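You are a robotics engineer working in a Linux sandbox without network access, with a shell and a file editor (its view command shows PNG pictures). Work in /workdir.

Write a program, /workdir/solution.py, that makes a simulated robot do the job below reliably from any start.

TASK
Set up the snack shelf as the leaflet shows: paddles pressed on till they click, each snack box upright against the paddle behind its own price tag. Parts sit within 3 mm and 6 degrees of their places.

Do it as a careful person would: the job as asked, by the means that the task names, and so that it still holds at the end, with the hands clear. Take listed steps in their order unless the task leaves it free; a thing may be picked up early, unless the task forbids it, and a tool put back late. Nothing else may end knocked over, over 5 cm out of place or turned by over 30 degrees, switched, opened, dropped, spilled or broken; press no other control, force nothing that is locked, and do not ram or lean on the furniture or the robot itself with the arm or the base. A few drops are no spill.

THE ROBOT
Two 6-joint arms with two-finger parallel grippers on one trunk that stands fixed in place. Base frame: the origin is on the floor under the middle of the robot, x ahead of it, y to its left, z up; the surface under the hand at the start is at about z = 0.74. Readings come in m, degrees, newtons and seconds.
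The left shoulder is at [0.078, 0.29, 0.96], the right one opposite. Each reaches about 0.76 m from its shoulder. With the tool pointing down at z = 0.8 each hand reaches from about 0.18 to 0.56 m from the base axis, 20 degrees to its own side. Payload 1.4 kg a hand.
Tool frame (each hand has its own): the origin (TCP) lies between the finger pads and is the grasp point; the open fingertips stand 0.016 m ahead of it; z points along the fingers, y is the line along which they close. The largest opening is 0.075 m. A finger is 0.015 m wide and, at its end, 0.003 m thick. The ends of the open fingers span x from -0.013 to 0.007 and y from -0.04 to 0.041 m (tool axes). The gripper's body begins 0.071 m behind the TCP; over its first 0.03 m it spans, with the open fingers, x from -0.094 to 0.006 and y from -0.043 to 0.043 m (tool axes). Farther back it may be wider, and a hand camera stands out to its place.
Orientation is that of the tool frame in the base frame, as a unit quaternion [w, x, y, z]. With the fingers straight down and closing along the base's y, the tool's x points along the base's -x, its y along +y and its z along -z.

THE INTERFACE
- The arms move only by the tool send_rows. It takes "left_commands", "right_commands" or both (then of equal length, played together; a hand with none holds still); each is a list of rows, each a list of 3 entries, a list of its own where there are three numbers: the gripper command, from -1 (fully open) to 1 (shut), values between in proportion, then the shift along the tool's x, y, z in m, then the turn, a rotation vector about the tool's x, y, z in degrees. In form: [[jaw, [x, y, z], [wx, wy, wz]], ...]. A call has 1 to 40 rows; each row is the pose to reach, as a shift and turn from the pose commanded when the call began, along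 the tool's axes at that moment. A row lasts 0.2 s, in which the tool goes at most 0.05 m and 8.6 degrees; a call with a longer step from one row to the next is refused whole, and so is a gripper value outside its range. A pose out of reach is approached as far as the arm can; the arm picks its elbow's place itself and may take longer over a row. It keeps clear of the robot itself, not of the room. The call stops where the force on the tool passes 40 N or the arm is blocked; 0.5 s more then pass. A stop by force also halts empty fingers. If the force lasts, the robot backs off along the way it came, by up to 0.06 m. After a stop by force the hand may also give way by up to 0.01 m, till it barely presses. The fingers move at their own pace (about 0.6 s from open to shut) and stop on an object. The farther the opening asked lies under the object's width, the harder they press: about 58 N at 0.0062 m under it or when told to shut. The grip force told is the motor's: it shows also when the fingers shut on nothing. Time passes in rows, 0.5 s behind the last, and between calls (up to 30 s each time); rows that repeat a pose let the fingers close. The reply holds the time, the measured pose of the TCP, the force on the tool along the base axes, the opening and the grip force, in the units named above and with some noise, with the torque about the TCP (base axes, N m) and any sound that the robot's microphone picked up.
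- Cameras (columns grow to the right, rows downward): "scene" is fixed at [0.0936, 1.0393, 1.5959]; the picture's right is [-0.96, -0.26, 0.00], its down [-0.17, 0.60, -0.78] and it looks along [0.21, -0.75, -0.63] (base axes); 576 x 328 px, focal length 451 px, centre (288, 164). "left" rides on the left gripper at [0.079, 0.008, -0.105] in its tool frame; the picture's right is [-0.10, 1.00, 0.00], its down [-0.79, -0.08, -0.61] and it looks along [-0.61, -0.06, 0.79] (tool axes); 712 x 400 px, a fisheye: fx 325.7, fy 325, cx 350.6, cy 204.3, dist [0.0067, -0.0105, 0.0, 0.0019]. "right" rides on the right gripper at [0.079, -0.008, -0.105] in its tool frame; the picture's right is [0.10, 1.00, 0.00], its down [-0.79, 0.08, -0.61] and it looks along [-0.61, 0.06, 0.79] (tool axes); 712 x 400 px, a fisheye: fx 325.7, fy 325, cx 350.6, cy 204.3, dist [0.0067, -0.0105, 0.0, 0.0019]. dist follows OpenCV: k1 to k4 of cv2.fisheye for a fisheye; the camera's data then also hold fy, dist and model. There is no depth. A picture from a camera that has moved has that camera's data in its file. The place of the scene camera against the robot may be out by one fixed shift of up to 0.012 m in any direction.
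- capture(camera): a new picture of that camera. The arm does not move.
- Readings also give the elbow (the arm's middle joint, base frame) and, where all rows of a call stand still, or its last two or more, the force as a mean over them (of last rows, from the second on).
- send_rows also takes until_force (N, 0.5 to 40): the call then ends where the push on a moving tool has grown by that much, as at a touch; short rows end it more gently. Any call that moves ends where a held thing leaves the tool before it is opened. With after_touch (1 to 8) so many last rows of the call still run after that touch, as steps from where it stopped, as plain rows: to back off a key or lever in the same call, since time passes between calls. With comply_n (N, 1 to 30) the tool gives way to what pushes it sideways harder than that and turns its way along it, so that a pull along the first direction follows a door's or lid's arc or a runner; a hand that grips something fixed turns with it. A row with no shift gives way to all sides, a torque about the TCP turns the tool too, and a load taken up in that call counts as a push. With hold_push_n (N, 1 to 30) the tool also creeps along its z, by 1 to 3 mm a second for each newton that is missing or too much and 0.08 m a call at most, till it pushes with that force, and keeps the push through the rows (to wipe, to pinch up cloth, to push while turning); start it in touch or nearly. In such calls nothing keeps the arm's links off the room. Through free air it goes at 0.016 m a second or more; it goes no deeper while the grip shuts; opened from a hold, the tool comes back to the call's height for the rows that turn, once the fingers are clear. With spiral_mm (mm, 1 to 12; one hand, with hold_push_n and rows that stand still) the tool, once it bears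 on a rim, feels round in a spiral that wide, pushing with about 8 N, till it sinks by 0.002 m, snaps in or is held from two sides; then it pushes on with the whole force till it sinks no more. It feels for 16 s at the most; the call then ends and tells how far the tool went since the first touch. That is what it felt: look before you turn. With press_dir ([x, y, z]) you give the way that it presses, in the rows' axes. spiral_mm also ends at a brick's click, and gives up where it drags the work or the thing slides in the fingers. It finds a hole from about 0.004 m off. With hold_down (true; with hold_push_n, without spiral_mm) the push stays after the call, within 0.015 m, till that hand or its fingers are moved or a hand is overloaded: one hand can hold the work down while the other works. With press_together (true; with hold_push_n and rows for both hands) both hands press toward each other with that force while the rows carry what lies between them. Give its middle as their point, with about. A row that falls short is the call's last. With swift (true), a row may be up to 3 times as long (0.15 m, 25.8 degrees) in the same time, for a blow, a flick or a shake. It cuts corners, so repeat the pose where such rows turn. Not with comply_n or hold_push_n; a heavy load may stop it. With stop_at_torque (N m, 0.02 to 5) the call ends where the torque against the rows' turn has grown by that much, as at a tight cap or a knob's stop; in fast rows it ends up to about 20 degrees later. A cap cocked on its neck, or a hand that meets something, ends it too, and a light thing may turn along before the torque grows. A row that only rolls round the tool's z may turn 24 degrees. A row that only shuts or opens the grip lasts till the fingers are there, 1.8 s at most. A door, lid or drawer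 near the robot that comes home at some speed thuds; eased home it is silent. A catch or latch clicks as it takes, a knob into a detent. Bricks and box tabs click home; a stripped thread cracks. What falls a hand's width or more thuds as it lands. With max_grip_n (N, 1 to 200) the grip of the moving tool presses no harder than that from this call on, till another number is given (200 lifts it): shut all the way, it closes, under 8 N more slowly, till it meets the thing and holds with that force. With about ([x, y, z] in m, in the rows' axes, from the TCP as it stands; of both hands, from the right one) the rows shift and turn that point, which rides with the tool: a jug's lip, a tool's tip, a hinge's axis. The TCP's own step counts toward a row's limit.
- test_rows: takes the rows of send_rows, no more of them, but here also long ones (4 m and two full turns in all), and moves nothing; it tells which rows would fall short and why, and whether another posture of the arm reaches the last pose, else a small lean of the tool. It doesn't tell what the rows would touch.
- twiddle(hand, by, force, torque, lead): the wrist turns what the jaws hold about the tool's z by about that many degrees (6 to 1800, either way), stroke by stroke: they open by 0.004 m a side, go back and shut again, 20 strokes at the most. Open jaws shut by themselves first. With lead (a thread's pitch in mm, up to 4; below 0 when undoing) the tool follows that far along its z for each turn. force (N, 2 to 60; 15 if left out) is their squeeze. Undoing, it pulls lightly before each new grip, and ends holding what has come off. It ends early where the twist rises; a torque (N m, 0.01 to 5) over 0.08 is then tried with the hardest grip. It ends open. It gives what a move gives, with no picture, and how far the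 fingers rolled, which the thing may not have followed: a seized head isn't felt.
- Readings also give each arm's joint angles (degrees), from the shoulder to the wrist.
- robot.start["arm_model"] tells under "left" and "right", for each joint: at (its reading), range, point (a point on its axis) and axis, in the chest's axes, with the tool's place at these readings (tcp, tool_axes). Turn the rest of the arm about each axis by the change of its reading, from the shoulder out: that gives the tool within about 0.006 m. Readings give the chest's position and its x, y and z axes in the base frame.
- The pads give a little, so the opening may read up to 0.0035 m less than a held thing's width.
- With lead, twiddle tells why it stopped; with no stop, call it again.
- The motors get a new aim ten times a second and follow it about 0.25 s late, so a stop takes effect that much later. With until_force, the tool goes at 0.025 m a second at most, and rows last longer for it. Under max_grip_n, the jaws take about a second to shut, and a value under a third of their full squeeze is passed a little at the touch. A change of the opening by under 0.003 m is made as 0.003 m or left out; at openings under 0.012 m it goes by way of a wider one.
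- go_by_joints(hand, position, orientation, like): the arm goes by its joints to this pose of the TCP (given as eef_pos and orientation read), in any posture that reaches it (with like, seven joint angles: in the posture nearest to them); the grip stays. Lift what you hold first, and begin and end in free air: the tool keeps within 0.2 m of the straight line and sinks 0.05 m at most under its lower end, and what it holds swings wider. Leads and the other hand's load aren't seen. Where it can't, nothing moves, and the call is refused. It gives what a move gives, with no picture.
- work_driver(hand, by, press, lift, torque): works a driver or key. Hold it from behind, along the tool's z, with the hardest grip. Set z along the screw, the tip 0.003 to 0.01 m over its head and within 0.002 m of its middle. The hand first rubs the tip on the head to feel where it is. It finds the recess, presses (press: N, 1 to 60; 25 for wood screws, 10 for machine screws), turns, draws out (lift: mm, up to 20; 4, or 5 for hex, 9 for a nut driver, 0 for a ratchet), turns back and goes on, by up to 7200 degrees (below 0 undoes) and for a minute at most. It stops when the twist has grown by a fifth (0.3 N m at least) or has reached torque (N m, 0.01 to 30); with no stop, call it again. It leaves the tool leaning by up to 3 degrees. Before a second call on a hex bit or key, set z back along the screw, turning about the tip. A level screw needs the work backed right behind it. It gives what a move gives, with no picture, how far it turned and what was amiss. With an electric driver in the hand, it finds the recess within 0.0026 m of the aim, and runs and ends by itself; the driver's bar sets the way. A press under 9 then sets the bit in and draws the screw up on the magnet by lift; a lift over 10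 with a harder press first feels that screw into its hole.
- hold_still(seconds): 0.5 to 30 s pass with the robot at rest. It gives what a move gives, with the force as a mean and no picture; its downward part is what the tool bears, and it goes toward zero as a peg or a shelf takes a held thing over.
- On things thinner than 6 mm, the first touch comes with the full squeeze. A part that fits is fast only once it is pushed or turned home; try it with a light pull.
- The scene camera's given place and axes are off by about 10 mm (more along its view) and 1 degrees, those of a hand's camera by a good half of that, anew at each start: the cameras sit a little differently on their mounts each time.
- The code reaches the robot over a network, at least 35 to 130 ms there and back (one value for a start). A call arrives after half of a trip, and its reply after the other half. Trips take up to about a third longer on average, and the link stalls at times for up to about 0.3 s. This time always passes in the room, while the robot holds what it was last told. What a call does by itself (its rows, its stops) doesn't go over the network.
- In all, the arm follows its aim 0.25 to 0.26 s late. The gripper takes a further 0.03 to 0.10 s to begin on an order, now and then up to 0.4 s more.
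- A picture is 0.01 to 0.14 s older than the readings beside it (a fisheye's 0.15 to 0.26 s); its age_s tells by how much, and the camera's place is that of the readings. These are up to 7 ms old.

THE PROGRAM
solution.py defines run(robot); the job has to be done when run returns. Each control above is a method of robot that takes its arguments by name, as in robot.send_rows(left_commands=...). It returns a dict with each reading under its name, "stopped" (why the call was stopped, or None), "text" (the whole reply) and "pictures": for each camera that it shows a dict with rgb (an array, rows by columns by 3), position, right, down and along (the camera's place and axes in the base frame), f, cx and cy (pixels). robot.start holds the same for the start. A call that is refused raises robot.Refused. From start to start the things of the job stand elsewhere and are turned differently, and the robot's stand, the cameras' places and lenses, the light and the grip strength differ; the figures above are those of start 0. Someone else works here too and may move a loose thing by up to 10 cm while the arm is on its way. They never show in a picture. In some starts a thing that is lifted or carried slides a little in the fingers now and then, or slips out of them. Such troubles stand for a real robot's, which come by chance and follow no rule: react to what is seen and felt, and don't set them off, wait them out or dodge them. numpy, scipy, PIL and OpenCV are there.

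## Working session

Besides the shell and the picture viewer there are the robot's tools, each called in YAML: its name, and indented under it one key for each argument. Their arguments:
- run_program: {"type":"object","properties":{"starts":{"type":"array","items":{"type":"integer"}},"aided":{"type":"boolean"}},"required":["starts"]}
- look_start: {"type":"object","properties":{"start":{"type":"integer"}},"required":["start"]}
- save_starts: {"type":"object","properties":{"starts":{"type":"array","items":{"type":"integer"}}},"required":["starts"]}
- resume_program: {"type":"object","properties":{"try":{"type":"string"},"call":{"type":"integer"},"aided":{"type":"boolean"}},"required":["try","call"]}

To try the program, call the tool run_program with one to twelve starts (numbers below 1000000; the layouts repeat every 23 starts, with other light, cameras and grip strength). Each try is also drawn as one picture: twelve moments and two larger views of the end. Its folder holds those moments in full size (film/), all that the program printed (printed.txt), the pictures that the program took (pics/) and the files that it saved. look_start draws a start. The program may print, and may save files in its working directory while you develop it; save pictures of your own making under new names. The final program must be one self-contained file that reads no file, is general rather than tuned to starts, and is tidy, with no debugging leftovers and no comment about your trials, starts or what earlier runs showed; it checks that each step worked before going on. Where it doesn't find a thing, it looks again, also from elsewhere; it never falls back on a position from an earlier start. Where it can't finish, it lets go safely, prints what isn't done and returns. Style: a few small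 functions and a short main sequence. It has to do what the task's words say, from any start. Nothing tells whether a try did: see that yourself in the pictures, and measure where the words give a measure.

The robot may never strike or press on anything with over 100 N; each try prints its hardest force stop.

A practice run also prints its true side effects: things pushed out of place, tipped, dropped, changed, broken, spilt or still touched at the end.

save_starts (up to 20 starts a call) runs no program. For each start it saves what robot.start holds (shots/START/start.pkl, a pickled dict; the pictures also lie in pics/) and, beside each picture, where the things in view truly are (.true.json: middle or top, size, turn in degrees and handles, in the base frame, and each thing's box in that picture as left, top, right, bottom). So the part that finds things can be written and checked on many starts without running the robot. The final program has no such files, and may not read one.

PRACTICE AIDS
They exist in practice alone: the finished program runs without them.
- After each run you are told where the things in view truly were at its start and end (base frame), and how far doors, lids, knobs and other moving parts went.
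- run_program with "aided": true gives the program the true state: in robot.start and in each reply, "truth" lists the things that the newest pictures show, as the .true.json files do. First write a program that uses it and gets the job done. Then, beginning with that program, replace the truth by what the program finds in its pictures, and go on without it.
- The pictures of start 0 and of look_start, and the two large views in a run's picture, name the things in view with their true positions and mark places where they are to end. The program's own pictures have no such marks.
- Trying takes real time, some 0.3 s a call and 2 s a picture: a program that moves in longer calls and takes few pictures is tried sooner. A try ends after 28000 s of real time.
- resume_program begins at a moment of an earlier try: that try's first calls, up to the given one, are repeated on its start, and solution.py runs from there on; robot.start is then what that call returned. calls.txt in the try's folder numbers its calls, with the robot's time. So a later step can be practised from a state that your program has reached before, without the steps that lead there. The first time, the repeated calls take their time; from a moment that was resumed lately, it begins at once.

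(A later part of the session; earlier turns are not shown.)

```bash
cd /workdir && cat src/c_see.py src/d_world.py
```

```text
# ---------------------------------------------------------------- pictures

class Picture:
    """A hand camera's picture, with the arm's readings at that moment."""

    def __init__(self, arm, shot, close_up=False):
        self.arm, self.q, self.aim, self.gap, self.close_up = arm, arm.q, arm.aim, arm.gap, close_up
        self.focal, self.centre = np.array([shot['f'], shot['fy']]), np.array([shot['cx'], shot['cy']])
        self.dist, self.rgb = shot['dist'], shot['rgb']
        self.forget()

    def forget(self):
        rows, columns = np.indices(self.rgb.shape[:2])
        self.frame = np.hypot(columns - self.centre[0], rows - self.centre[1]) < 337
        self.frame[:4] = self.frame[-4:] = False
        self.maps, self.free = {}, self.frame & self.beside_hand()

    def camera(self, change=None):
        return self.arm.pose(change, self) @ self.arm.mount(change)

    def project(self, points):
        radius = np.hypot(points[..., 0], points[..., 1]) + 1e-9
        angle = np.arctan2(radius, points[..., 2])
        bent = angle * np.polyval([*self.dist[::-1], 1], angle * angle)
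        return points[..., :2] * (bent / radius)[..., None] * self.focal + self.centre

    def beside_hand(self):
        half, view = self.gap / 2, inv(self.arm.mount())
        parts = [[(7, 0, 16), (7, 3, 16), (-3, 0, 16), (7, 0, -20), (7, 10.5, -20), (-35, 0, -20)],
                 [(7, 0, -20), (7, 10.5, -20), (-35, 0, -20), (7, 0, -57), (7, 25, -57), (-80, 0, -57)],
                 grid((-90, 8), (-half, 25), (-55, -72))]
        return self.outside([carry(view, (np.array(part) + [0, half, 0]) * [1, side, 1]) for part in parts for side in (-1, 1)])

    def outside(self, hulls):
        """The pixels beside the convex bodies with these corners, given in the camera's frame."""
        mask = np.ones(self.rgb.shape[:2], np.uint8)
        for corners in hulls:
            dense = np.linspace(corners[:, None], corners[None], 5).reshape(-1, 3)
            if (dense[:, 2] > 0).any():
                cv2.fillConvexPoly(mask, cv2.convexHull(self.project(dense[dense[:, 2] > 0]).astype(np.int32)), 0)
        return cv2.erode(mask, np.ones((7, 7))) > 0

    def cached(self, key, make):
        if key not in self.maps:
            self.maps[key] = make()
        return self.maps[key]

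    def smooth(self):
        return self.cached('smooth', lambda: cv2.GaussianBlur(self.rgb.astype(np.float32), (0, 0), .6))

    def edges(self, blur):
        """Edge strength and direction (as a doubled angle), spread over blur pixels."""
        def sharp():
            image = np.log(cv2.GaussianBlur(self.rgb.astype(np.float32), (0, 0), 1) + 25)
            x, y = cv2.Sobel(image, -1, 1, 0, scale=1 / 8), cv2.Sobel(image, -1, 0, 1, scale=1 / 8)
            xx, yy, xy = (x * x).mean(2), (y * y).mean(2), (x * y).mean(2)
            size = np.maximum(np.sqrt(xx + yy) - .004, 0)
            return np.dstack([xx - yy, 2 * xy]) * (size / (size + .015) / (xx + yy + 1e-9) * self.free)[..., None]
        return self.cached(('edges', blur), lambda: (cv2.GaussianBlur(self.cached('sharp', sharp), (0, 0), blur)
                                                     * max(1, blur / 1.5)).astype(np.float16))

    def colours(self):
        """For each pixel and each colour of the job, how well it fits, from 0 to 255."""
        def make():
            red, green, blue = np.moveaxis(np.log(cv2.GaussianBlur(self.smooth(), (0, 0), .7) + 12) - self.arm.table_colour, -1, 0)
            light, warm, leafy = (red + green + blue) / 3, red - blue, green - (red + blue) / 2
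            hue, vivid = np.degrees(np.arctan2(leafy, warm)), np.hypot(warm, 3 * leafy)
            bare, pale = ramp(warm + .03 * light, .08, .02) * ramp(vivid, .3, .15), light + 2.2 * (warm - .12)
            glare = ramp(self.smooth()[..., 2], 246, 253)
            bare, plain = bare * (1 - glare), (1 - bare) * (1 - glare) * ramp(vivid, .48, .34)
            fits = [0 * light, bare, ramp(light, .3, -2.2), ramp(light, -2.2, .3), plain * ramp(light, -.4, -1.1),
                    plain * ramp(light, -1.4, -.8) * ramp(pale, .3, -.05), plain * ramp(pale, -.7, 0),
                    ramp(vivid, .22, .36) * ramp(vivid, .9, .7) * ramp(abs(hue - 5), 10, 4),
                    ramp(vivid, .6, 1.5) * ramp(abs(hue - 4), 14, 7), ramp(vivid, .4, 1.1) * ramp(abs(hue - 16), 10, 5),
                    ramp(vivid, .2, .9) * ramp(abs(hue + 18), 18, 8), ramp(vivid, .3, .9) * ramp(abs(hue - 55), 42, 28)]
            return (np.dstack(fits) * 255).astype(np.uint8)
        return self.cached('colours', make)

    def at(self, pixels):
        height, width = self.free.shape
        pixels = np.rint(pixels).astype(int)
        return pixels[..., 1].clip(0, height - 1), pixels[..., 0].clip(0, width - 1)

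    def lines(self, M, points, along, out):
        """Pixels of edge points, the outward normals there, and the pixels per mm of edge."""
        pixels, ahead, aside = [self.project(carry(M, p)) for p in (points, points + .1 * along, points + .1 * out)]
        normal = unit(ahead - pixels)[..., ::-1] * [-1, 1]
        return pixels, normal * np.sign(((aside - pixels) * normal).sum(-1, keepdims=True)), norm(ahead - pixels, axis=-1) * 10

    def response(self, pixels, normal, colour, blur):
        """How much the picture looks like the edges drawn at these pixels."""
        field, x, y = self.edges(blur)[self.at(pixels)], normal[..., 0], normal[..., 1]
        inner, outer = [self.colours()[(*self.at(pixels + side * (blur + .5) * normal), colour)] / 255 for side in (-1, 1)]
        return field[..., 0] * (x * x - y * y) + field[..., 1] * 2 * x * y + np.clip(inner - outer, -.4, .6)

    def nearest_edges(self, pixels, normal, colour, reverse, spread):
        """Offset to the nearest fitting edge along each normal, and its strength; reverse weighs those of reversed colours."""
        offsets = np.arange(-int(5 * spread + 5), int(5 * spread + 5) + 1) / 2
        probes = pixels[:, None] + normal[:, None] * offsets[:, None]
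        rows = [(probes + normal[:, None, ::-1] * [k, -k]).astype(np.float32) for k in (-1.5, 0, 1.5)]
        profile = sum(cv2.remap(self.smooth(), row, None, cv2.INTER_CUBIC) for row in rows) / 3
        slope = np.sqrt(((profile[:, 2:] - profile[:, :-2]) ** 2).mean(-1))
        tint = self.colours()[(*self.at(probes), colour[:, None])] / 255
        a, b, c, offsets = slope[:, :-2], slope[:, 1:-1], slope[:, 2:], offsets[2:-2]
        strength = np.maximum(b - 1.5, 0) * (b >= a) * (b > c)
        strength *= np.where(tint[:, :-4] - tint[:, 4:] > -.02, 1, reverse[:, None]) / (strength + 4)
        best = np.arange(len(b)), (strength * np.exp(-.5 * (offsets / spread) ** 2)).argmax(1)
        a, b, c = a[best], b[best], c[best]
        return offsets[best[1]] + .25 * (a - c) / np.minimum(a - 2 * b + c, -1e-6) * (strength[best] > 0), strength[best]


def hidden(points, eye, solids):
    """Which points lie behind one of the solids (pairs of pose and boxes), seen from eye."""
    views = inv(np.array([pose for pose, boxes in solids for _ in boxes]))
    boxes = np.concatenate([boxes for _, boxes in solids])[:, None]
    start = carry(views, points)
    rate = 1 / (carry(views, eye[None]) - start + 1e-9)
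    a, b = (boxes[..., 0] + .3 - start) * rate, (boxes[..., 1] - .3 - start) * rate
    enter, leave = np.minimum(a, b).max(-1), np.maximum(a, b).min(-1)
    return ((enter < leave) & (leave > 0) & (enter < 1)).any(0)


class Fit:
    """Fits a shape's pose in the camera's frame to the edges of a picture, from a guess and its covariance."""

    def __init__(self, picture, shape, guess, doubt, others, seed):
        self.picture, self.shape, self.guess, self.doubt, self.others = picture, shape, guess, doubt, others
        self.pose, self.support, self.amount, self.dazzled, self.spread, self.surprise = guess, 0, 0, 0, 0, 0
        if self.choose_points():
            self.spread = np.sqrt(np.median(((self.slopes() @ doubt) * self.slopes()).sum(1)))
            if self.spread > 1:
                self.pose = guess @ pose_of(self.scatter(np.random.default_rng(seed)))
            if self.choose_points():
                self.polish()

    def choose_points(self):
        picture, shape, eye = self.picture, self.shape, inv(self.pose)[:3, 3]
        points, out, weight, colour = shape.outline(eye)
        pixels, _, scale = picture.lines(self.pose, points, shape.along, out)
        before_hand = (carry(picture.arm.mount() @ self.pose, points)[:, 0] > 10) & picture.frame[picture.at(pixels)]
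        seen = np.flatnonzero((weight > 0) & (picture.free[picture.at(pixels)] | before_hand))
        if len(seen):
            seen = seen[~hidden(carry(self.pose, shape.points[seen]), np.zeros(3), [(self.pose, shape.boxes)] + self.others)]
        self.seen, self.edge, self.colour = seen, (points[seen], shape.along[seen], out[seen]), colour[seen]
        self.weight = (weight * np.minimum(1, scale / 1.6))[seen]
        return self.weight.sum() > 8

    def slopes(self):
        """How far each edge point moves along its normal, for each component of a step."""
        pixels, normal, _ = self.picture.lines(self.pose, *self.edge)
        moved = self.picture.project(carry(self.pose @ pose_of(np.eye(6) * .01), self.edge[0]))
        return ((moved - pixels) * normal).sum(-1).T * 100

    def scatter(self, rng):
        """The best step among ever closer random trials."""
        mean, scatter = np.zeros(6), self.doubt * 2
        few = rng.permutation(len(self.seen))[:150]
        _, normal, _ = self.picture.lines(self.pose, *[part[few] for part in self.edge])
        for blur in np.repeat([b for b in (8, 4, 2, 1) if b < 1.1 * self.spread], 3):
            steps = rng.multivariate_normal(mean, scatter, 250)
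            pixels = self.picture.project(carry(self.guess @ pose_of(steps), self.edge[0][few]))
            merit = self.picture.response(pixels, normal, self.colour[few], blur) @ self.weight[few]
            merit -= .3 * (steps @ inv(self.doubt) * steps).sum(1)
            best = steps[np.argsort(-merit)[:25]]
            mean, scatter = best.mean(0), np.cov(best.T) * 1.3 + scatter * .12
        return mean

    def polish(self):
        reverse = .4 * (self.shape.crease[self.seen] >= 0) * self.picture.close_up
        for spread in 2, 1.5, 1, 1:
            pixels, normal, _ = self.picture.lines(self.pose, *self.edge)
            offset, strength = self.picture.nearest_edges(pixels, normal, self.colour, reverse, spread)
            slopes, so_far, step = self.slopes(), step_of(inv(self.guess) @ self.pose), np.zeros(6)
            for _ in range(4):
                weight = self.weight * strength / (1 + ((offset - slopes @ step) / (.7 * spread)) ** 2) ** 2
                self.sureness, pull = slopes.T @ (slopes * weight[:, None]), slopes.T @ (weight * offset)
                step = np.linalg.solve(self.sureness + inv(self.doubt), pull - inv(self.doubt) @ so_far)
            self.pose, self.pull = self.pose @ pose_of(step), pull - self.sureness @ step
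        self.matched = (strength > .1) & (abs(offset - slopes @ step) < 1)
        self.amount = self.weight.sum()
        self.support = self.weight @ self.matched / self.amount
        self.dazzled = self.weight @ (~self.matched & (self.picture.smooth()[self.picture.at(pixels)].min(-1) > 243))
        self.surprise = np.sqrt((so_far + step) @ inv(self.doubt) @ (so_far + step))

    def share(self):
        """How much of the outline is there, leaving out what glare hides; with little to see, the guess stands."""
        return (self.support * self.amount + 6) / (self.amount - self.dazzled + 6)


# ---------------------------------------------------------------- where things are

# An arm's errors: joint offsets, their drift, sag under gravity, give under the motors' push, base shift, camera mount.
OFFSET, DRIFT, SAG, GIVE, BASE, MOUNT = np.split(np.arange(31), [6, 12, 16, 22, 25])
USUAL = np.r_[np.zeros(12), 0, -.2, 1.4, 1, -.4, -.1, -.1, -.1, -.1, -.1, np.zeros(9)]
WANDER = np.array([.12, .15, .15, .2, .2, .2])
SPREAD = np.r_[2, 2.5, 2.5, 3, 3, 3, WANDER, .1, .15, .5, .8, [.12] * 6, 4, 4, 2, 5, 5, 9, .7, .7, .7]
ON_TABLE = np.array([1, 1, 0, 0, 0, 1])
MODEL_ERROR = np.diag([.15, .15, .15, .1, .1, .1]) ** 2


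class World:
    """One Kalman filter over both arms' errors and the poses of all things."""

    def __init__(self):
        self.members, self.doubt = [], np.zeros((0, 0))

    @property
    def things(self):
        return [member for member in self.members if isinstance(member, Thing) and member.located()]

    def enrol(self, member, spread):
        member.slots = len(self.doubt) + np.arange(len(spread))
        self.members.append(member)
        self.doubt = np.pad(self.doubt, (0, len(spread)))
        self.unsettle(member.slots, np.diag(spread) ** 2)

    def unsettle(self, slots, doubt):
        self.doubt[slots] = self.doubt[:, slots] = 0
        self.doubt[np.ix_(slots, slots)] = doubt

    def state(self):
        return self.doubt.copy(), [(member, dict(vars(member))) for member in self.members]

    def restore(self, state):
        self.doubt = state[0].copy()
        for member, values in state[1]:
            vars(member).update(values)

    def fade(self, slots, kept, spread):
        self.doubt[slots] *= kept[:, None]
        self.doubt[:, slots] *= kept
        self.doubt[slots, slots] += (1 - kept ** 2) * spread ** 2

    def view(self, picture, thing):
        """The thing in the camera's frame, and how that changes with the filter's state."""
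        slots = np.unique(np.r_[picture.arm.slots, thing.chain()])
        change = np.vstack([np.zeros(len(self.doubt)), np.eye(len(self.doubt))[slots] * .01])
        poses = inv(picture.camera(change)) @ thing.pose(change)
        slopes = np.zeros((6, len(self.doubt)))
        slopes[:, slots] = step_of(inv(poses[0]) @ poses[1:]).T * 100
        return poses[0], slopes

    def solids(self, frame, but):
        return [(frame @ thing.pose(), thing.shape.boxes) for thing in self.things if thing is not but]

    def fit(self, picture, thing, tries=1):
        guess, slopes = self.view(picture, thing)
        doubt, others, fits = slopes @ self.doubt @ slopes.T + MODEL_ERROR, self.solids(inv(picture.camera()), thing), []
        while not fits or len(fits) < tries and fits[-1].spread > 2 and fits[-1].support < .85:
            fits.append(Fit(picture, thing.shape, guess, doubt, others, len(fits)))
        return max(fits, key=lambda fit: fit.support)

    def learn(self, picture, thing, fit):
        soften = inv(np.eye(6) + fit.sureness @ MODEL_ERROR)
        sureness, pull, done = soften @ fit.sureness, soften @ fit.pull, np.zeros(len(self.doubt))
        for _ in range(2):
            now, slopes = self.view(picture, thing)
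            gain = self.doubt @ slopes.T @ inv(np.eye(6) + sureness @ slopes @ self.doubt @ slopes.T)
            change = gain @ (pull - sureness @ (step_of(inv(fit.pose) @ now) - slopes @ done))
            for member in self.members:
                member.shift((change - done)[member.slots])
            done = change
        self.doubt -= gain @ sureness @ slopes @ self.doubt
        self.doubt = (self.doubt + self.doubt.T) / 2

    def measure(self, picture, thing, least=.55, tries=3):
        """Corrects the estimates by what the picture shows of the thing, if the fit is good."""
        fit = self.fit(picture, thing, tries)
        fit.good = fit.support > least and fit.surprise < 6
        if fit.good:
            self.learn(picture, thing, fit)
        return fit


class Thing:
    """A shape at a pose that is kept relative to its bearer: the table (None), another thing or an arm."""

    def __init__(self, world, kind, bearer=None):
        self.world, self.kind, self.shape, self.local, self.bearer = world, kind, kind.shape, np.eye(4), bearer
        self.known, self.latched, self.planned = False, False, None
        world.enrol(self, np.zeros(6))

    def located(self):
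        return self.known and (not isinstance(self.bearer, Thing) or self.bearer.located())

    def pose(self, change=None):
        local = self.local if change is None else self.local @ pose_of(change[..., self.slots])
        return local if self.bearer is None else self.bearer.pose(change) @ local

    def chain(self):
        return self.slots if self.bearer is None else np.r_[self.slots, self.bearer.chain()]

    def shift(self, step):
        self.local = self.local @ pose_of(step)

    def slip(self):
        """How far it sits in the hand from the grip that was planned."""
        return norm(step_of(self.local @ self.planned))

    def put(self, bearer, local, spread):
        """Starts the estimate anew."""
        self.bearer, self.local = bearer, local
        self.world.unsettle(self.slots, 0)
        self.loosen(spread)

    def loosen(self, spread):
        """Adds doubt along the bearer's axes: about the TCP when in a hand, else about the thing's own origin."""
        axes = inv(self.local) @ (np.eye(4) if isinstance(self.bearer, Linkage) else move(*self.local[:3, 3]))
        slopes = step_of(axes @ pose_of(np.eye(6) * .01) @ inv(axes)).T * 100 * spread
        self.world.doubt[np.ix_(self.slots, self.slots)] += slopes @ slopes.T


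class Linkage:
    """An arm's readings and what is known of their errors."""

    def __init__(self, world, name, start):
        self.world, self.name, self.side, self.errors = world, name, SIDE[name], USUAL.copy()
        world.enrol(self, SPREAD)
        self.read(start)
        self.aim, self.table_colour = self.q, None
        shot = start['pictures'][name]
        camera = move(*np.array(shot['position']) * 1000 - [0, 0, TABLE])
        camera[:3, :3] = Rotation.from_matrix(np.c_[shot['right'], shot['down'], shot['along']]).as_matrix()
        self.bracket = inv(forward(self.side, self.q)) @ camera

    def read(self, reply):
        """Takes the joint angles, sharpened by the finer reading of the tool's pose."""
        tool = move(*np.array(reply[self.name + '_eef_pos']) * 1000 - [0, 0, TABLE])
        tool[:3, :3] = Rotation.from_quat(np.roll(reply[self.name + '_orientation'], -1)).as_matrix()
        q, trust = np.delete(reply[self.name + '_joint angles'], 2), np.repeat([.3, .6], 3)
        back = inv(forward(self.side, q))
        slopes = step_of(back @ forward(self.side, q + np.eye(6) * .01)) * 100 * trust
        self.q = q + np.linalg.solve(slopes @ slopes.T + np.eye(6), slopes @ (trust * step_of(back @ tool)))
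        self.gap = reply[self.name + '_finger_gap'] * 1000

    def misreading(self, q, errors):
        """What to add to joint readings to get the true angles."""
        upper, fore, dip = np.radians(np.moveaxis(np.cumsum(q[..., 1:4], -1), -1, 0))
        wrist = 1.6 * np.sin(dip)
        elbow = wrist + 5.2 * np.sin(fore - .24)
        loads = np.stack([elbow + 8.6 * np.sin(upper), elbow, wrist, .5 * np.cos(dip) * -np.cos(np.radians(q[..., 4]))], -1)
        return errors[..., OFFSET] + errors[..., DRIFT] + (errors[..., SAG] * loads) @ np.eye(6)[1:5]

    def pose(self, change=None, moment=None):
        """The tool's true pose, now or at the moment of a picture."""
        moment, errors = moment or self, self.errors + (0 if change is None else change[..., self.slots])
        q = moment.q + self.misreading(moment.q, errors) + errors[..., GIVE] * np.clip(moment.aim - moment.q, -2, 2)
        return move(*np.moveaxis(errors[..., BASE], -1, 0)) @ forward(self.side, q)

    def poses_at(self, q):
        return move(*self.errors[BASE]) @ forward(self.side, q + self.misreading(q, self.errors))

    def joints_for(self, tool):
        """The readings at which the tool truly has this pose."""
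        true = backward(self.side, move(*-self.errors[BASE]) @ tool)
        rough = true - self.misreading(true - self.errors[OFFSET], self.errors)
        return true - self.misreading(rough, self.errors)

    def mount(self, change=None):
        return self.bracket @ pose_of(self.errors[MOUNT] + (0 if change is None else change[..., self.slots[MOUNT]]))

    def chain(self):
        return self.slots

    def shift(self, step):
        self.errors = self.errors + step

    def drift(self, moved):
        kept = np.full(6, np.exp(-norm(moved) / 30))
        self.errors = self.errors.copy()
        self.errors[DRIFT] *= kept
        self.world.fade(self.slots[DRIFT], kept, WANDER)


def finger_shape(gap):
    outer = [(7, 3.8, 9.2), (6.9, 5.2, 1.2), (7, 7.6, -12.7), (7, 11, -20.8), (6.8, 16.6, -33.8), (6.7, 21.3, -44.8)]
    inner = [(-2.6, 0, 14.5), (-16.3, .3, 2.2), (-29.5, 1.1, -13.8), (-46.8, 2.3, -32.8)]
    edges = []
    for (line, out), side in itertools.product([(outer, 1), (inner, -1)], (-1, 1)):
        line = (np.array(line) + [0, gap / 2, 0]) * [1, side, 1]
        edges += [(a, b, (0, side * out, 0), (1, 0, 0), (DARK, -1, 0)) for a, b in zip(line, line[1:])]
    return Shape([(0, 0, 0, 0, 0, 0)], edges, spacing=1.2)


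def calibrate_camera(world, pictures):
    """Finds the table's colour, and the camera's place from the fingers, which stand out in the pictures' mean."""
    table, seen = grid(range(220, 560, 10), range(-400, 401, 10), [0]), []
    for picture in pictures:
        where = picture.at(picture.project(carry(inv(picture.camera()), table)))
        seen += list(picture.smooth()[where][picture.free[where]])
    seen = np.log(np.array(seen) + 12)
    pictures[0].arm.table_colour = seen[np.argsort(seen[:, 0] - seen[:, 2])[len(seen) // 20:len(seen) // 2]].mean(0)
    mean = copy.copy(pictures[-1])
    mean.rgb, mean.maps = np.mean([picture.rgb for picture in pictures], 0), {}
    mean.free = np.ones_like(mean.free)
    fingers = Thing(world, Kind('fingers', finger_shape(mean.gap), []), mean.arm)
    world.measure(mean, fingers, .45)
```

```bash
cd /workdir && cat src/e_find.py src/f_arm.py
```

```text
# ---------------------------------------------------------------- finding things

CELL = 4
XS, YS = np.arange(140, 880, CELL), np.arange(-720, 780, CELL)
CELLS = grid(XS, YS, [0])


class Chart:
    """What some pictures show over the table's cells, apart from the things that are known already."""

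    def __init__(self, pictures, known=()):
        self.views = []
        for picture in pictures:
            view = inv(picture.camera())
            hulls = [corners for thing in known for corners in carry(view @ thing.pose(), thing.shape.corners)]
            self.views.append((picture, view, picture.free & picture.outside(hulls)))

    def sights(self, points):
        """For each picture, the pixels of the points and how well it shows them."""
        for picture, view, open_ in self.views:
            local = carry(view, points)
            where = picture.at(picture.project(local))
            yield picture, where, open_[where] * ramp(norm(local, axis=-1), 620, 280)

    def evidence(self, height, colour):
        """For each cell, how far the pictures speak for that colour at that height, from -1 to 1."""
        total, weights = 0, .5
        for picture, where, weight in self.sights(CELLS + [0, 0, height]):
            fits = picture.colours()
            total, weights = total + weight * (fits[(*where, colour)] / 255 - fits[(*where, BARE)] / 255), weights + weight
        return (total / weights).reshape(len(XS), len(YS)).astype(np.float32)

    def ridges(self, height):
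        """For each cell, the level edge that the pictures agree on at that height: its strength, and its direction doubled."""
        total, weights = 0, .5
        for (picture, where, weight), (_, view, _) in zip(self.sights(CELLS + [0, 0, height]), self.views):
            pixels = picture.project(carry(view, CELLS + [0, 0, height])).reshape(len(XS), len(YS), 2) @ [1, 1j]
            field = picture.edges(3)[where].astype(np.float32) @ [1, 1j]
            x, y = [(slope.ravel() * np.sqrt(field).conj()).real for slope in np.gradient(pixels)]
            total, weights = total - weight * abs(field) * (x + 1j * y) ** 2 / (x * x + y * y + 1e-9), weights + weight
        return (total / weights).reshape(len(XS), len(YS))

    def table(self):
        """The cells within the outline of the bare table."""
        bare = cv2.morphologyEx((self.evidence(0, NONE) < -.45).astype(np.uint8), cv2.MORPH_OPEN, np.ones((5, 5)))
        patches = sorted(cv2.findContours(bare, cv2.RETR_EXTERNAL, cv2.CHAIN_APPROX_SIMPLE)[0], key=cv2.contourArea)
        large = [patch for patch in patches if cv2.contourArea(patch) > .2 * cv2.contourArea(patches[-1])]
        return cv2.fillConvexPoly(0 * bare, cv2.convexHull(np.vstack(large)), 1) > 0 if large else bare == 0

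    def best_pictures(self, thing):
        points = carry(thing.pose(), thing.shape.points[::5])
        shown = [(weight.mean(), picture) for picture, _, weight in self.sights(points)]
        return [picture for weight, picture in sorted(shown, key=lambda pair: -pair[0]) if weight > .08]

    def candidates(self, kind, rest, levels, count):
        """The likeliest poses by its colours and its top edges, each with its merit."""
        reach = int(norm(carry(rest, kind.shape.corners)[..., :2], axis=-1).max() + 14) // CELL
        patch, yaws = grid(*[np.arange(-reach, reach + 1) * CELL] * 2, [0]), np.arange(0, 360 / len(kind.turns), 10)
        merit = np.zeros((len(yaws), len(XS), len(YS)), np.float32)
        for height, colour in levels.items():
            evidence = self.evidence(height, colour)
            evidence -= cv2.morphologyEx(evidence.clip(0), cv2.MORPH_OPEN, np.ones([reach * 8 // 5] * 2))  # patches too large
            for k, yaw in enumerate(yaws):
                depth = depth_in(carry(inv(turn(2, yaw) @ rest), patch + [0, 0, height]), kind.shape.boxes).max(1)
                inside, around = ramp(depth, -3, 0), (depth < -6) & (depth > -14)
                kernel = (inside / inside.sum() - .5 * around / around.sum()).reshape(2 * reach + 1, -1)
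                merit[k] += cv2.filter2D(evidence, -1, kernel, borderType=cv2.BORDER_CONSTANT) / len(levels)
        points, along = carry(rest, kind.shape.points), kind.shape.along @ rest[:3, :3].T
        top = (points[:, 2] > points[:, 2].max() - .5) & (abs(along[:, 2]) < .1)
        ridges = self.ridges(points[:, 2].max())
        for k, yaw in enumerate(yaws):
            kernel, spin = np.zeros((2 * reach + 1,) * 2, complex), np.exp(1j * np.radians(yaw))
            cells = np.rint(carry(turn(2, yaw), points[top])[:, :2] / CELL).astype(int) + reach
            np.add.at(kernel, tuple(cells.T), (spin * (along[top] @ [1, 1j, 0])) ** 2 / top.sum())
            merit[k] += Dev.w * sum(cv2.filter2D(part(ridges), -1, part(kernel), borderType=cv2.BORDER_CONSTANT) for part in (np.real, np.imag))
        merit *= np.where(self.table(), 1, .4)
        untried, apart = merit.copy(), max(5, reach // 4)
        for _ in range(count):
            k, i, j = np.unravel_index(untried.argmax(), merit.shape)
            if merit[k, i, j] > .15:
                yield flat(XS[i], YS[j], yaws[k]) @ rest, merit[k, i, j]
            untried[np.arange(k - 3, k + 4) % len(yaws), max(i - apart, 0):i + apart + 1, max(j - apart, 0):j + apart + 1] = 0
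            untried[:, max(i - 20, 0):i + 21, max(j - 20, 0):j + 21] *= .9


def confirm(world, thing, chart, tries, benefit=0.):
    """Fits the thing to its best pictures; tells how much of its outline they bear out."""
    matched, amount = 11 * benefit, 11
    for picture in chart.best_pictures(thing)[:4]:
        picture.arm.drift(30)
        fit = world.measure(picture, thing, .75 if thing.kind is SHELF else .55, tries)
        matched, amount = matched + fit.support * fit.amount, amount + fit.amount
    return matched / amount


def try_pose(world, thing, pose, chart, tries):
    spread = 12 if thing.kind is SHELF else 6
    thing.known = True
    thing.put(None, pose, ON_TABLE * [spread, spread, 0, 0, 0, 7] + .1)
    return confirm(world, thing, chart, tries)


def belong(*kinds):
    """Whether one of the two is a holder that the other stands in."""
    return {*kinds} in [{RACK, DIVIDER}] + [{BLOCK, tag} for tag in TAGS]


def overlaps(world, thing):
    points = carry(thing.pose(), thing.shape.points)
    others = [other for other in world.things if other is not thing and other.bearer is not thing and not belong(thing.kind, other.kind)]
    depths = [depth_in(carry(inv(other.pose()), points), other.shape.boxes).max(1) for other in others]
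    return any((depth > 1.5).mean() > .08 or (depth > -2.5).mean() > .35 for depth in depths)


def find(world, things, pictures, effort):
    """Looks for things of one kind in the pictures and enters those that it finds in the world."""
    kind, state, trials = things[0].kind, world.state(), []
    chart = Chart(pictures, [thing for thing in world.things if not belong(kind, thing.kind)])
    guesses = [(thing.local, .5) for thing in things if thing.bearer is None and thing.local[0, 3]]
    for rest, levels in kind.rests:
        guesses += chart.candidates(kind, rest, levels, 3 * effort * (1 + len(things)))
    for pose, merit in guesses:
        support = try_pose(world, things[0], pose, chart, 1)
        trials.append((support + .4 * merit, support, pose))
        log('   ',kind.name,things[0].pose()[:3,3],round(yaw_of(things[0].pose())),round(merit,2),round(support,2))
        world.restore(state)
    missing = list(things)
    for merit, support, pose in sorted(trials, key=lambda trial: -trial[0]):
        if missing and support > .55 and merit > .75:
            state = world.state()
            if try_pose(world, missing[0], pose, chart, 3) > (.72 if kind is SHELF else .62) and not overlaps(world, missing[0]):
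                missing[0].note=(round(merit,2),round(support,2))  # DEV
                missing.pop(0)
            else:
                world.restore(state)
    return not missing


# ---------------------------------------------------------------- keeping clear

TRUNK = (-300, 162, -700, 700, 0, 188)


class Obstacles:
    """Upright columns round boxes; since they reach down to the table, what clears them also does so higher up."""

    def __init__(self, solids):
        frames, halves, tops = [], [], []
        for pose, boxes in solids:
            axis = pose[:3, abs(pose[2, :3]).argmin()]
            frame = flat(*pose[:2, 3], np.degrees(np.arctan2(axis[1], axis[0])))
            for box in boxes:
                corners = carry(inv(frame) @ pose, grid(*box))
                low, high = corners.min(0), corners.max(0)
                frames.append(inv(frame @ move(*(low + high)[:2] / 2)))
                halves.append((high - low)[:2] / 2)
                tops.append(high[2])
        self.frames, self.halves, self.tops = np.array(frames), np.array(halves), np.array(tops)

    def distance(self, points, pick=slice(None)):
        frames = self.frames[pick]
        aside = abs(np.einsum('...j,kij->...ki', points[..., :2], frames[:, :2, :2], optimize=True) + frames[:, :2, 3]) - self.halves[pick]
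        above = points[..., 2:] - self.tops[pick]
        return np.sqrt((np.maximum(aside, 0) ** 2).sum(-1) + np.maximum(above, 0) ** 2) + np.minimum(np.maximum(aside.max(-1), above), 0)

    def clearance(self, poses, balls):
        """The least distance of the balls from the columns and the table, for each pose."""
        points = carry(poses, balls[..., :3])
        middles = points.mean(-2)
        near = (self.distance(middles) < norm(points - middles[..., None, :], axis=-1).max() + 60).any(0)
        apart = self.distance(points, near).min(-1, initial=1000)
        return (np.minimum(apart, points[..., 2]) - balls[..., 3]).min(-1)


def solids_round(arm, but):
    """All that the arm must keep clear of: the things, the trunk, and the other arm where it is parked."""
    parked = (0, 340, *sorted((-arm.side * 360, -arm.side * 700)), 0, 500)
    return arm.world.solids(np.eye(4), but) + [(np.eye(4), np.reshape([TRUNK, parked], (-1, 3, 2)))]


# ---------------------------------------------------------------- moving

# How far the aim has to lead a joint against its friction, when it turns down and when it turns up.
SLACK = np.array([[-.6, -2.1, -1.25, -1.1, -1, -.85], [.6, 1.35, .9, 1.05, 1.05, .85]])
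PLAY = np.array([.22, .3, .35, .35, .4, .5])  # turning a joint back by less than this does more harm than good
RUN_UP = np.array([.6, .8, .9, .9, .9, .9])
STIFFNESS = np.radians([80, 80, 80, 10, 10, 10])  # N m for each degree of lead
BEND = np.array([0, -.49, 1, -.51, 0, 0])  # bends a stretched elbow and leaves the tool about where it is


class Missing(Exception):
    """A thing is not where it was thought to be."""


class Arm(Linkage):
    def __init__(self, robot, world, name):
        super().__init__(world, name, robot.start)
        self.robot, self.slack, self.opening, self.held, self.squeeze = robot, SLACK.copy(), 75, None, 200
        self.way, self.reply, self.clicked, self.grasp = np.zeros(6), robot.start, False, 0

    def angles(self):
        """The joint readings less what the links give under the motors' push."""
        return self.q + self.errors[GIVE] * np.clip(self.aim - self.q, -2, 2)

    def relax(self):
        self.way = np.zeros(6)
        self.send([self.angles()] * 2)

    def take_in(self, reply):
        before, self.reply = self.q, reply
        self.clicked |= any(word in str(reply.get('heard')) for word in ('snap', 'click'))
        self.read(reply)
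        self.drift(self.q - before)

    def resume(self):
        """Sets the commanded pose to the aim outright, which rows, being relative, cannot do."""
        self.aim = self.aim.clip(LOW, HIGH)
        tool = forward(self.side, self.aim)
        with contextlib.suppress(self.robot.Refused):
            self.take_in(self.robot.go_by_joints(
                hand=self.name, position=((tool[:3, 3] + [0, 0, TABLE]) / 1000).tolist(),
                orientation=np.roll(Rotation.from_matrix(tool[:3, :3]).as_quat(), 1).tolist(), like=np.insert(self.aim, 2, 0).tolist()))

    def send(self, aims):
        """Runs through these joint aims; tells whether it got to their end."""
        rows = [self.aim]
        for aim in np.clip(aims, LOW, HIGH):
            poses = forward(self.side, np.linspace(rows[-1], aim, 9))
            steps = step_of(inv(poses[:-1]) @ poses[1:]) * 8
            count = int(max(norm(steps[:, :3], axis=1).max() / 46, norm(steps[:, 3:], axis=1).max() / 8)) + 1
            rows += list(np.linspace(rows[-1], aim, count + 1)[1:])
        for first in range(1, len(rows), 40):
            some = np.array(rows[first:first + 40])
            steps = step_of(inv(forward(self.side, self.aim)) @ forward(self.side, some))
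            commands = [[1 - self.opening / 37.5, (step[:3] / 1000).tolist(), step[3:].tolist()] for step in steps]
            self.take_in(self.robot.send_rows(**{self.name + '_commands': commands}, max_grip_n=self.squeeze))
            self.aim = some[-1]
            if self.reply['stopped'] or 'out of reach' in self.reply['text']:
                self.way, self.aim = np.zeros(6), self.q
                for arm in self.world.members[:2]:
                    arm.resume()
                self.check_grip()
                return False
        return True

    def check_grip(self):
        if self.held and self.gap < self.grasp - 1:
            self.grasp = 0
            self.set_fingers(0, self.squeeze)
            self.grasp = self.gap
            if self.gap < 1:
                part, self.held = self.held, None
                raise Missing(part)

    def follow(self, path, free=False):
        """Moves through these joint readings, leading each joint by its friction; in free air it learns that anew."""
        aims, run, start = [], np.zeros(6), self.angles()
        for end in path:
            way = np.where(abs(end - start) > PLAY, np.sign(end - start), self.way)
            lead = np.where(way > 0, self.slack[1], self.slack[0]) * abs(way)
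            aims += [start + lead] * int((way != self.way).any()) + [end + lead]
            run, self.way = run * (way == self.way) + way * (end - start), way
            start = np.where(way * (end - start) > 0, end, start)
        done, miss = self.send(aims + aims[-1:]), self.angles() - end
        if done and free and abs(miss).max() < 1.2:
            share = np.where(self.way == [[-1], [1]], .4, .25) * (run > .8 * RUN_UP) * ((BEND == 0) | (end[2] > 50))
            self.slack = (self.slack - share * miss.clip(-.6, .6)).clip(SLACK - .9, SLACK + .9)
        if done and free and abs(miss).max() > 1.8: log('EVENT miss', miss)  # DEV
        log('   moved', miss * 10, self.way, end[2], self.reply[self.name + '_wrist_force'])
        return done

    def joints_along(self, tools):
        """Joint readings for these poses, or as near to them as the arm can go."""
        q = self.joints_for(tools)
        return (q + np.maximum(30 - q[..., 2:3], 0) * BEND).clip(LOW + 2, HIGH - 1.5)

    def slide(self, tools, pace=12):
        """Moves on straight lines through these poses, by pace a row."""
        path = [self.pose()]
        for tool in tools:
            way = step_of(inv(path[-1]) @ tool)
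            count = int(max(norm(way[:3]), norm(way[3:])) / pace) + 1
            path += list(path[-1] @ pose_of(np.linspace(0 * way, way, count + 1)[1:]))
        return self.follow(self.joints_along(np.array(path[1:])))

    def lift(self, height, pace=12):
        return self.slide([move(z=height) @ self.pose()], pace)

    def room_at(self, tools):
        """Degrees to spare at these poses, by the readings and in truth."""
        q = self.joints_for(tools)
        return np.minimum(room(q), room(q + self.errors[OFFSET]) + 1)

    def bringing(self, pose):
        """The tool's pose at which the held part has this pose."""
        return pose @ inv(self.held.local)

    def balls(self):
        load = carry(self.held.local, self.held.shape.points[::6]) if self.held else np.zeros((0, 3))
        return np.vstack([hand_balls(self.side, max(self.gap, self.opening)), np.pad(load, ((0, 0), (0, 1)))])

    def travel(self, tool):
        """Goes up, across and down, on the lowest way that keeps well clear."""
        start, balls, obstacles, ways = self.pose(), self.balls(), Obstacles(solids_round(self, self.held)), []
        for extra in (-1000, 0, 25, 50, 80, 120, 170):
            top = max(start[2, 3], tool[2, 3]) + extra
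            up, down = [self.joints_along(move(z=np.linspace(0, max(top - end[2, 3], 0), 5)) @ end) for end in (start, tool)]
            across = np.linspace(up[-1], down[-1], 30)
            clear = obstacles.clearance(self.poses_at(across), balls)
            wanted = np.minimum(22, np.minimum(clear[0] + norm(across - across[0], axis=1), clear[-1] + norm(across - across[-1], axis=1)) - 2)
            rise, sink = [*up[1:], up[-1]] * int(top > start[2, 3]), [down[-1], *down[:0:-1]] * int(top > tool[2, 3])
            between = list(np.linspace(up[-1], down[-1], int(abs(down[-1] - up[-1])[2] / 10) + 2)[1:-1])
            ways.append((min(0, (clear - wanted).min()) - max(extra, 0) / 100, rise + between + sink + [down[0]]))
            if (clear > wanted).all():
                break
        *path, goal = [self.angles(), *max(ways, key=lambda way: way[0])[1]]
        back = path[-1] - goal
        easing = [goal + back * left / abs(back).max() for left in (2.5, .8) if abs(back).max() > 1.5 * left]
        return self.follow(path[1:] + easing + [goal], free=True)

    def settle(self, tool, onward):
        """Comes to the pose with every joint turning the way it will go on turning toward the next pose."""
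        goal, then = self.joints_along(np.array([tool, onward]))
        way = np.where(abs(then - goal) > .2, np.sign(then - goal), 1)
        back = goal - way * np.maximum(abs(then - goal) * 9 / norm((onward - tool)[:3, 3]), RUN_UP)
        first = np.where(way * (self.angles() - back) > 0, np.minimum(way * back, way * self.angles() - PLAY - .05) * way, back)
        rows = int(norm((tool - self.pose())[:3, 3]) / 12) + 2
        return self.follow([*np.linspace(self.angles(), first, rows)[1:], first, *np.linspace(first, goal, 4)[1:]], free=True)

    def lead_for(self, force):
        """The lead of the joints at which the held part's foot pushes with this force."""
        places = (self.poses_at(self.angles() + np.eye(7, 6, -1) * .01) @ self.held.local)[:, :3, 3]
        return np.degrees((places[1:] - places[0]) @ force) / 10 / STIFFNESS

    def guide(self, poses, forces):
        """Takes the held part through these poses, pushing with these forces where it meets something."""
        q = self.joints_along(self.bringing(np.array(poses)))
        return self.slide(self.poses_at(q + [self.lead_for(force) for force in forces]), 2.5)

    def press(self, force):
        """Pushes the held part straight down and eases off again; tells whether something clicked."""
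        forces = [*np.linspace(3, force, 5), *[force] * 3, *np.linspace(force, 3, 5), 2, 2]
        self.way = np.zeros(6)
        self.send(self.angles() + np.outer(forces, self.lead_for([0, 0, -1])))
        return self.clicked

    def set_fingers(self, opening, squeeze=200):
        self.opening, self.squeeze = opening, squeeze
        self.send([self.aim] * 3)

    def look(self, close_up=False):
        return Picture(self, self.robot.capture(camera=self.name)['pictures'][self.name], close_up)
```

```bash
cd /workdir && cat src/g_plan.py dev/tail.py
```

```text
# ---------------------------------------------------------------- choosing grips

REGRIP = 7
FAST, ACROSS = np.zeros(6), np.array([1, 0, 0, 0, 0, 1])


def straight_down(depth, touch=0, start=0):
    """A way into a place, as shifts of it: one to travel to, one to take aim from, and legs of (shift, push in N)."""
    return move(0, start, depth + 30), move(z=depth + 6), [[(move(z=touch), (0, 0, 0)), (UPRIGHT, (0, 0, -1.4))]]


class Place:
    """Where a part may be put: a spot on a bearer and the ways into it.

    Free are the components of its pose that nothing there sets; leeway is how far off it may seem when it is in.
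    """

    def __init__(self, kind, bearer, local, ways, free=FAST, leeway=(5, 5, 4.5), turn=UPRIGHT):
        self.kind, self.bearer, self.local, self.ways, self.free, self.leeway, self.turn = kind, bearer, local, ways, free, leeway, turn

    def frame(self):
        return self.local if self.bearer is None else self.bearer.pose() @ self.local

    def pose(self, shift=UPRIGHT):
        return self.frame() @ shift @ self.turn

    def turned(self):
        """The same place for each way round that the part may be."""
        return [Place(self.kind, self.bearer, self.local, self.ways, self.free, self.leeway, self.turn @ way) for way in self.kind.turns]

    def offset(self, part):
        return step_of(inv(self.frame()) @ part.pose() @ inv(self.turn))

    def miss(self, part, shift=UPRIGHT):
        """How far the part's lower corners are from where this shift has them: across, along and above."""
        corners = carry(shift @ self.turn, part.shape.corners.reshape(-1, 3))
        low = corners[corners[:, 2] < corners[:, 2].min() + 10]
        off = carry(inv(self.frame()) @ part.pose() @ inv(shift @ self.turn), low) - low
        return np.r_[abs(off[:, :2]).max(0), off[:, 2].max()]

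    def holds(self, part):
        """Whether the part sits here as it should."""
        middle = move(*part.shape.points.mean(0))
        off = step_of(inv(self.pose() @ middle) @ part.pose() @ part.kind.turns @ middle)
        near = (norm(off[:, :3] / (3.3 - 1.1 * self.free[:3]), axis=1) < 1) & (norm(off[:, 3:], axis=1) < 5)
        return part.known and part.bearer is self.bearer and (part.latched if part.kind is PADDLE else near.any())


class Planner:
    """Weighs all grips of both arms on a part, and the stops on the way at which it could be gripped anew."""

    def __init__(self, arms, part, failures):
        kind, self.arms, self.part, self.holder = part.kind, arms, part, part.bearer if part.bearer in arms else None
        self.grips, self.widths, self.openings, self.costs = kind.grips, kind.widths, kind.openings, kind.costs
        if self.holder:
            like = norm(step_of(part.local @ kind.grips), axis=1).argmin()
            self.grips = np.r_[self.grips, [part.planned if part.slip() < 6 else inv(part.local)]]
            self.widths, self.openings, self.costs = [np.r_[each, each[like]] for each in (self.widths, self.openings, self.costs)]
        self.solids = {arm: solids_round(arm, part) for arm in arms}
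        self.blame = {arm: sum(5 * (norm(step_of(inv(grip) @ self.grips), axis=1) < 25) for *who, grip in failures if who == [arm, part])
                      for arm in arms}

    def reach_costs(self, arm, poses, wanted=True):
        tools = poses[:, None] @ self.grips
        tilt = np.degrees(np.arccos(np.clip(-tools[..., 2, 2], -1, 1)))
        costs, some = np.full(tilt.shape, np.inf), (tilt < 76) & wanted
        spare = np.minimum(arm.room_at(tools[some]), arm.room_at(move(z=40) @ tools[some]) + 2)
        costs[some] = np.where(spare > 2, 5 * ramp(spare, 12, 2) ** 2, np.inf)
        return costs + (tilt / 45) ** 2 + self.costs + self.blame[arm] + ramp(poses[:, 1, 3:] * arm.side, 0, -300)

    def crowd_costs(self, arm, pose, solids, wanted, spare=100):
        """What it costs to come near the part itself and, opened by spare only, near the solids."""
        costs, clear = np.full(len(self.grips), np.inf), np.inf
        if wanted.any():
            for some, openings in ([(pose, self.part.shape.boxes)], self.openings), (solids, np.minimum(self.openings, self.widths + spare)):
                if some:
                    balls = {opening: hand_balls(arm.side, opening) for opening in set(openings[wanted])}
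                    hands = np.array([balls[opening] for opening in openings[wanted]])
                    clear = np.minimum(clear, Obstacles(some).clearance(pose @ self.grips[wanted], hands))
            costs[wanted] = np.where(clear > .5, 8 * ramp(clear, 6, .5) ** 2, np.inf)
        return costs

    def grip_costs(self, pose, spare=100):
        """The cost of each grip of one arm and then of the other, with the part at this pose."""
        reach = [self.reach_costs(arm, pose[None])[0] for arm in self.arms]
        return np.concatenate([costs + self.crowd_costs(arm, pose, self.solids[arm], costs < np.inf, spare)
                               for arm, costs in zip(self.arms, reach)])

    @staticmethod
    def by_way_of(stops, ends):
        """The least cost from each grip and from each stop to an end."""
        for _ in range(3):
            from_stop = (stops + ends).min(1) + REGRIP
            ends = np.minimum(ends, (stops + from_stop[:, None]).min(0))
        return ends, from_stop

    def table_stops(self, starts, ends):
        """The free spots on the table that promise most."""
        places, costs, spots = [], [], flat(*grid(range(240, 561, 40), range(-400, 401, 40), np.arange(0, 360 / len(self.part.kind.turns), 30)).T)
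        obstacles = Obstacles(self.part.world.solids(np.eye(4), self.part))
        for rest, _ in self.part.kind.rests[:2]:
            outline = carry(rest, self.part.shape.points[::10]) * [1, 1, 0]
            free = spots[obstacles.distance(carry(spots, outline)).min((1, 2)) > 22]
            alone = self.crowd_costs(self.arms[0], rest, [], np.ones(len(self.grips), bool))
            costs.append(np.hstack([self.reach_costs(arm, free @ rest, alone < np.inf) + alone for arm in self.arms]))
            places += [(spot, rest) for spot in free]
        costs = np.concatenate(costs)
        through = self.by_way_of(costs, starts)[1] + self.by_way_of(costs, ends)[1]
        chosen = []
        for first in self.by_way_of(costs, starts)[1] < self.by_way_of(costs, ends)[1], np.ones(len(places), bool):
            chosen += [i for i in np.argsort(through + 1000 * ~first)[:60:3] if through[i] < np.inf]
        return [Place(self.part.kind, None, places[i][0], [straight_down(0)], ON_TABLE, (12, 12, 4.5), places[i][1]) for i in set(chosen)]

    def plan(self, goal, stops=None):
        """The whole cost, and arm, grip and place for the next move."""
        if self.holder:
            starts = np.full(2 * len(self.grips), np.inf)
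            starts[(self.arms.index(self.holder) + 1) * len(self.grips) - 1] = 0
        else:
            starts = self.grip_costs(self.part.pose())
        places = goal.turned()
        costs = 1.5 * np.array([self.grip_costs(place.pose(), 3) for place in places])
        ends, direct = costs.min(0), (starts + costs.min(0)).min()
        if direct > REGRIP + 4 + starts.min() + ends.min() or direct == np.inf:
            stops = [way for stop in (self.table_stops(starts, ends) if stops is None else stops) for way in stop.turned()]
            if stops:
                at_stops = np.array([self.grip_costs(stop.pose()) + 4 * (stop.bearer is not None) for stop in stops])
                costs, places = np.r_[costs, at_stops + self.by_way_of(at_stops, ends)[1][:, None]], places + stops
        place, choice = np.unravel_index((costs + starts).argmin(), costs.shape)
        return (costs + starts).min(), self.arms[choice // len(self.grips)], choice % len(self.grips), places[place]


# ================================================================ DEV
import pickle, time, os
np.set_printoptions(precision=1, suppress=True, linewidth=190)
class Dev: w=1; limit=900; secs=3000; t0=None; calls=0; pic=None; fits=[]; n=0; obs=[]; f=None; truth=None
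def log(*a):
    if Dev.f: print(f'[{Dev.calls}]', *[round(float(x),2) if isinstance(x,(float,np.floating)) else x for x in a], file=Dev.f, flush=True)
def force(arm): return np.array(arm.reply[arm.name+'_wrist_force']), [l for l in arm.reply['text'].split('\n') if 'sound' in l.lower() or 'click' in l]
def overlay(p,fits):
    im=cv2.resize(p.rgb,None,fx=2,fy=2,interpolation=cv2.INTER_CUBIC)
    for F in fits:
        if hasattr(F,'matched'):
            for u,m in zip(p.project(carry(F.pose,F.edge[0])),F.matched): cv2.circle(im,tuple(np.round((u+.5)*32-8).astype(int).tolist()),16,(0,255,0) if m else (255,0,0),-1,cv2.LINE_AA,4)
    return im
def note(p,t,F):
    if not Dev.f: return
    if p is not Dev.pic: Dev.pic,Dev.fits=p,[]
    Dev.fits.append(F); cv2.imwrite(f'o{Dev.calls:04}.jpg',overlay(p,Dev.fits)[:,:,::-1],[1,80])
    log('    fit',t.kind.name,f'{F.support:.2f} n{F.amount:.0f} s{F.surprise:.1f}')
    pickle.dump((Dev.calls,t.kind.name,t.bearer is p.arm,p.arm.name,p.gap,p.arm.mount(),p.arm.table_colour,p.focal,p.centre,p.dist,F.guess,F.doubt,F.others,F.pose,F.support),open('obs.pkl','ab'))
def show_stock(job,pictures):
    if not Dev.f: return
    for k,ts in job.stock.items():
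        for t in ts: log('STOCK',k.name,*((t.pose()[:3,3],round(yaw_of(t.pose())),np.array(t.note)*100) if t in job.world.things else ['MISSING']))
    for a in job.arms: log('ERR',a.errors[OFFSET],a.errors[SAG],a.errors[GIVE],a.errors[BASE],a.errors[MOUNT])
class P(pickle.Pickler):
    def persistent_id(s,o): return 'robot' if isinstance(o,Count) else ('kind',o.name) if isinstance(o,Kind) and o in STOCK else None
def checkpoint(*state):
    if not Dev.f: return
    for a in state[0].arms: a.reply={k:v for k,v in a.reply.items() if k!='pictures'}
    P(open(f'c{Dev.calls:04}.pkl','wb')).dump(state); log('CHECKPOINT')
def recall(path,robot):
    class U(pickle.Unpickler):
        def persistent_load(s,i): return robot if i=='robot' else [k for k in STOCK if k.name==i[1]][0]
        def find_class(s,m,n): return globals()[n] if n in globals() and not m.startswith('numpy') else super().find_class(m,n)
    Dev.calls=int(path[-8:-4]); return U(open(path,'rb')).load()
class Cut(BaseException): pass
class Count:
    def __init__(s,r): s._r,s.start,s.Refused=r,r.start,r.Refused; Dev.f=open('log.txt','w'); pickle.dump(r.start,open('start.pkl','wb'))
    def __getattr__(s,n):
        def g(**k):
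            Dev.t0=Dev.t0 or time.time()
            if Dev.calls>=Dev.limit or time.time()-Dev.t0>Dev.secs: log('CUT OFF'); raise Cut()
            Dev.calls+=1; r=getattr(s._r,n)(**k); Dev.truth=r.get('truth') or Dev.truth
            pickle.dump((Dev.calls,n,{a:b for a,b in r.items() if a not in('pictures','text')},{a:b for a,b in k.items()}),open('calls.pkl','ab'))
            t=[l for l in r['text'].split('\n') if not l.startswith(('left_','right_','time_s','chest','left joints allow','right joints allow','stops so far')) and l.strip() and n!='capture']
            if t: log('      text',' / '.join(t)[:260])
            return r
        return g
NAMES={'shelf':'shelf','track':'track','paddle':'paddle','divider':'lane divider','tag block':'tag block','rack':'rack','leaflet':'leaflet'}
def truth_of(t):
    if not Dev.truth: return None
    n=t.kind.name.split(); T=[x for x in Dev.truth if (NAMES[t.kind.name] in x['name'] and (n[0]!='shelf' or 'leaflet' not in x['name']) if t.kind.name in NAMES else n[0] in x['name'] and n[1] in x['name'])]
    c=t.shape.corners.reshape(-1,3); c=(c.min(0)+c.max(0))/2*[1,1,1]
    if t.kind is SHELF: c[2]=35
    p=carry(t.pose(),c[None])[0]; T=[x for x in T if 'centre' in x]
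    if not T: return None
    x=min(T,key=lambda x:norm(np.array(x['centre'])*1000-[0,0,TABLE]-p))
    return np.r_[np.array(x['centre'])*1000-[0,0,TABLE]-p,(x['yaw']-yaw_of(t.pose())+90)%180-90,x['tilt']-np.degrees(np.arccos(np.clip(t.pose()[2,2],-1,1)))]
def compare(arm,targets):
    if not Dev.f: return
    for t in dict.fromkeys([*targets,arm.held]):
        e=truth_of(t) if t else None
        if e is not None: log('    true',t.kind.name,np.round(e).astype(int),*(['slip',round(t.slip(),1)] if t is arm.held else []))
```

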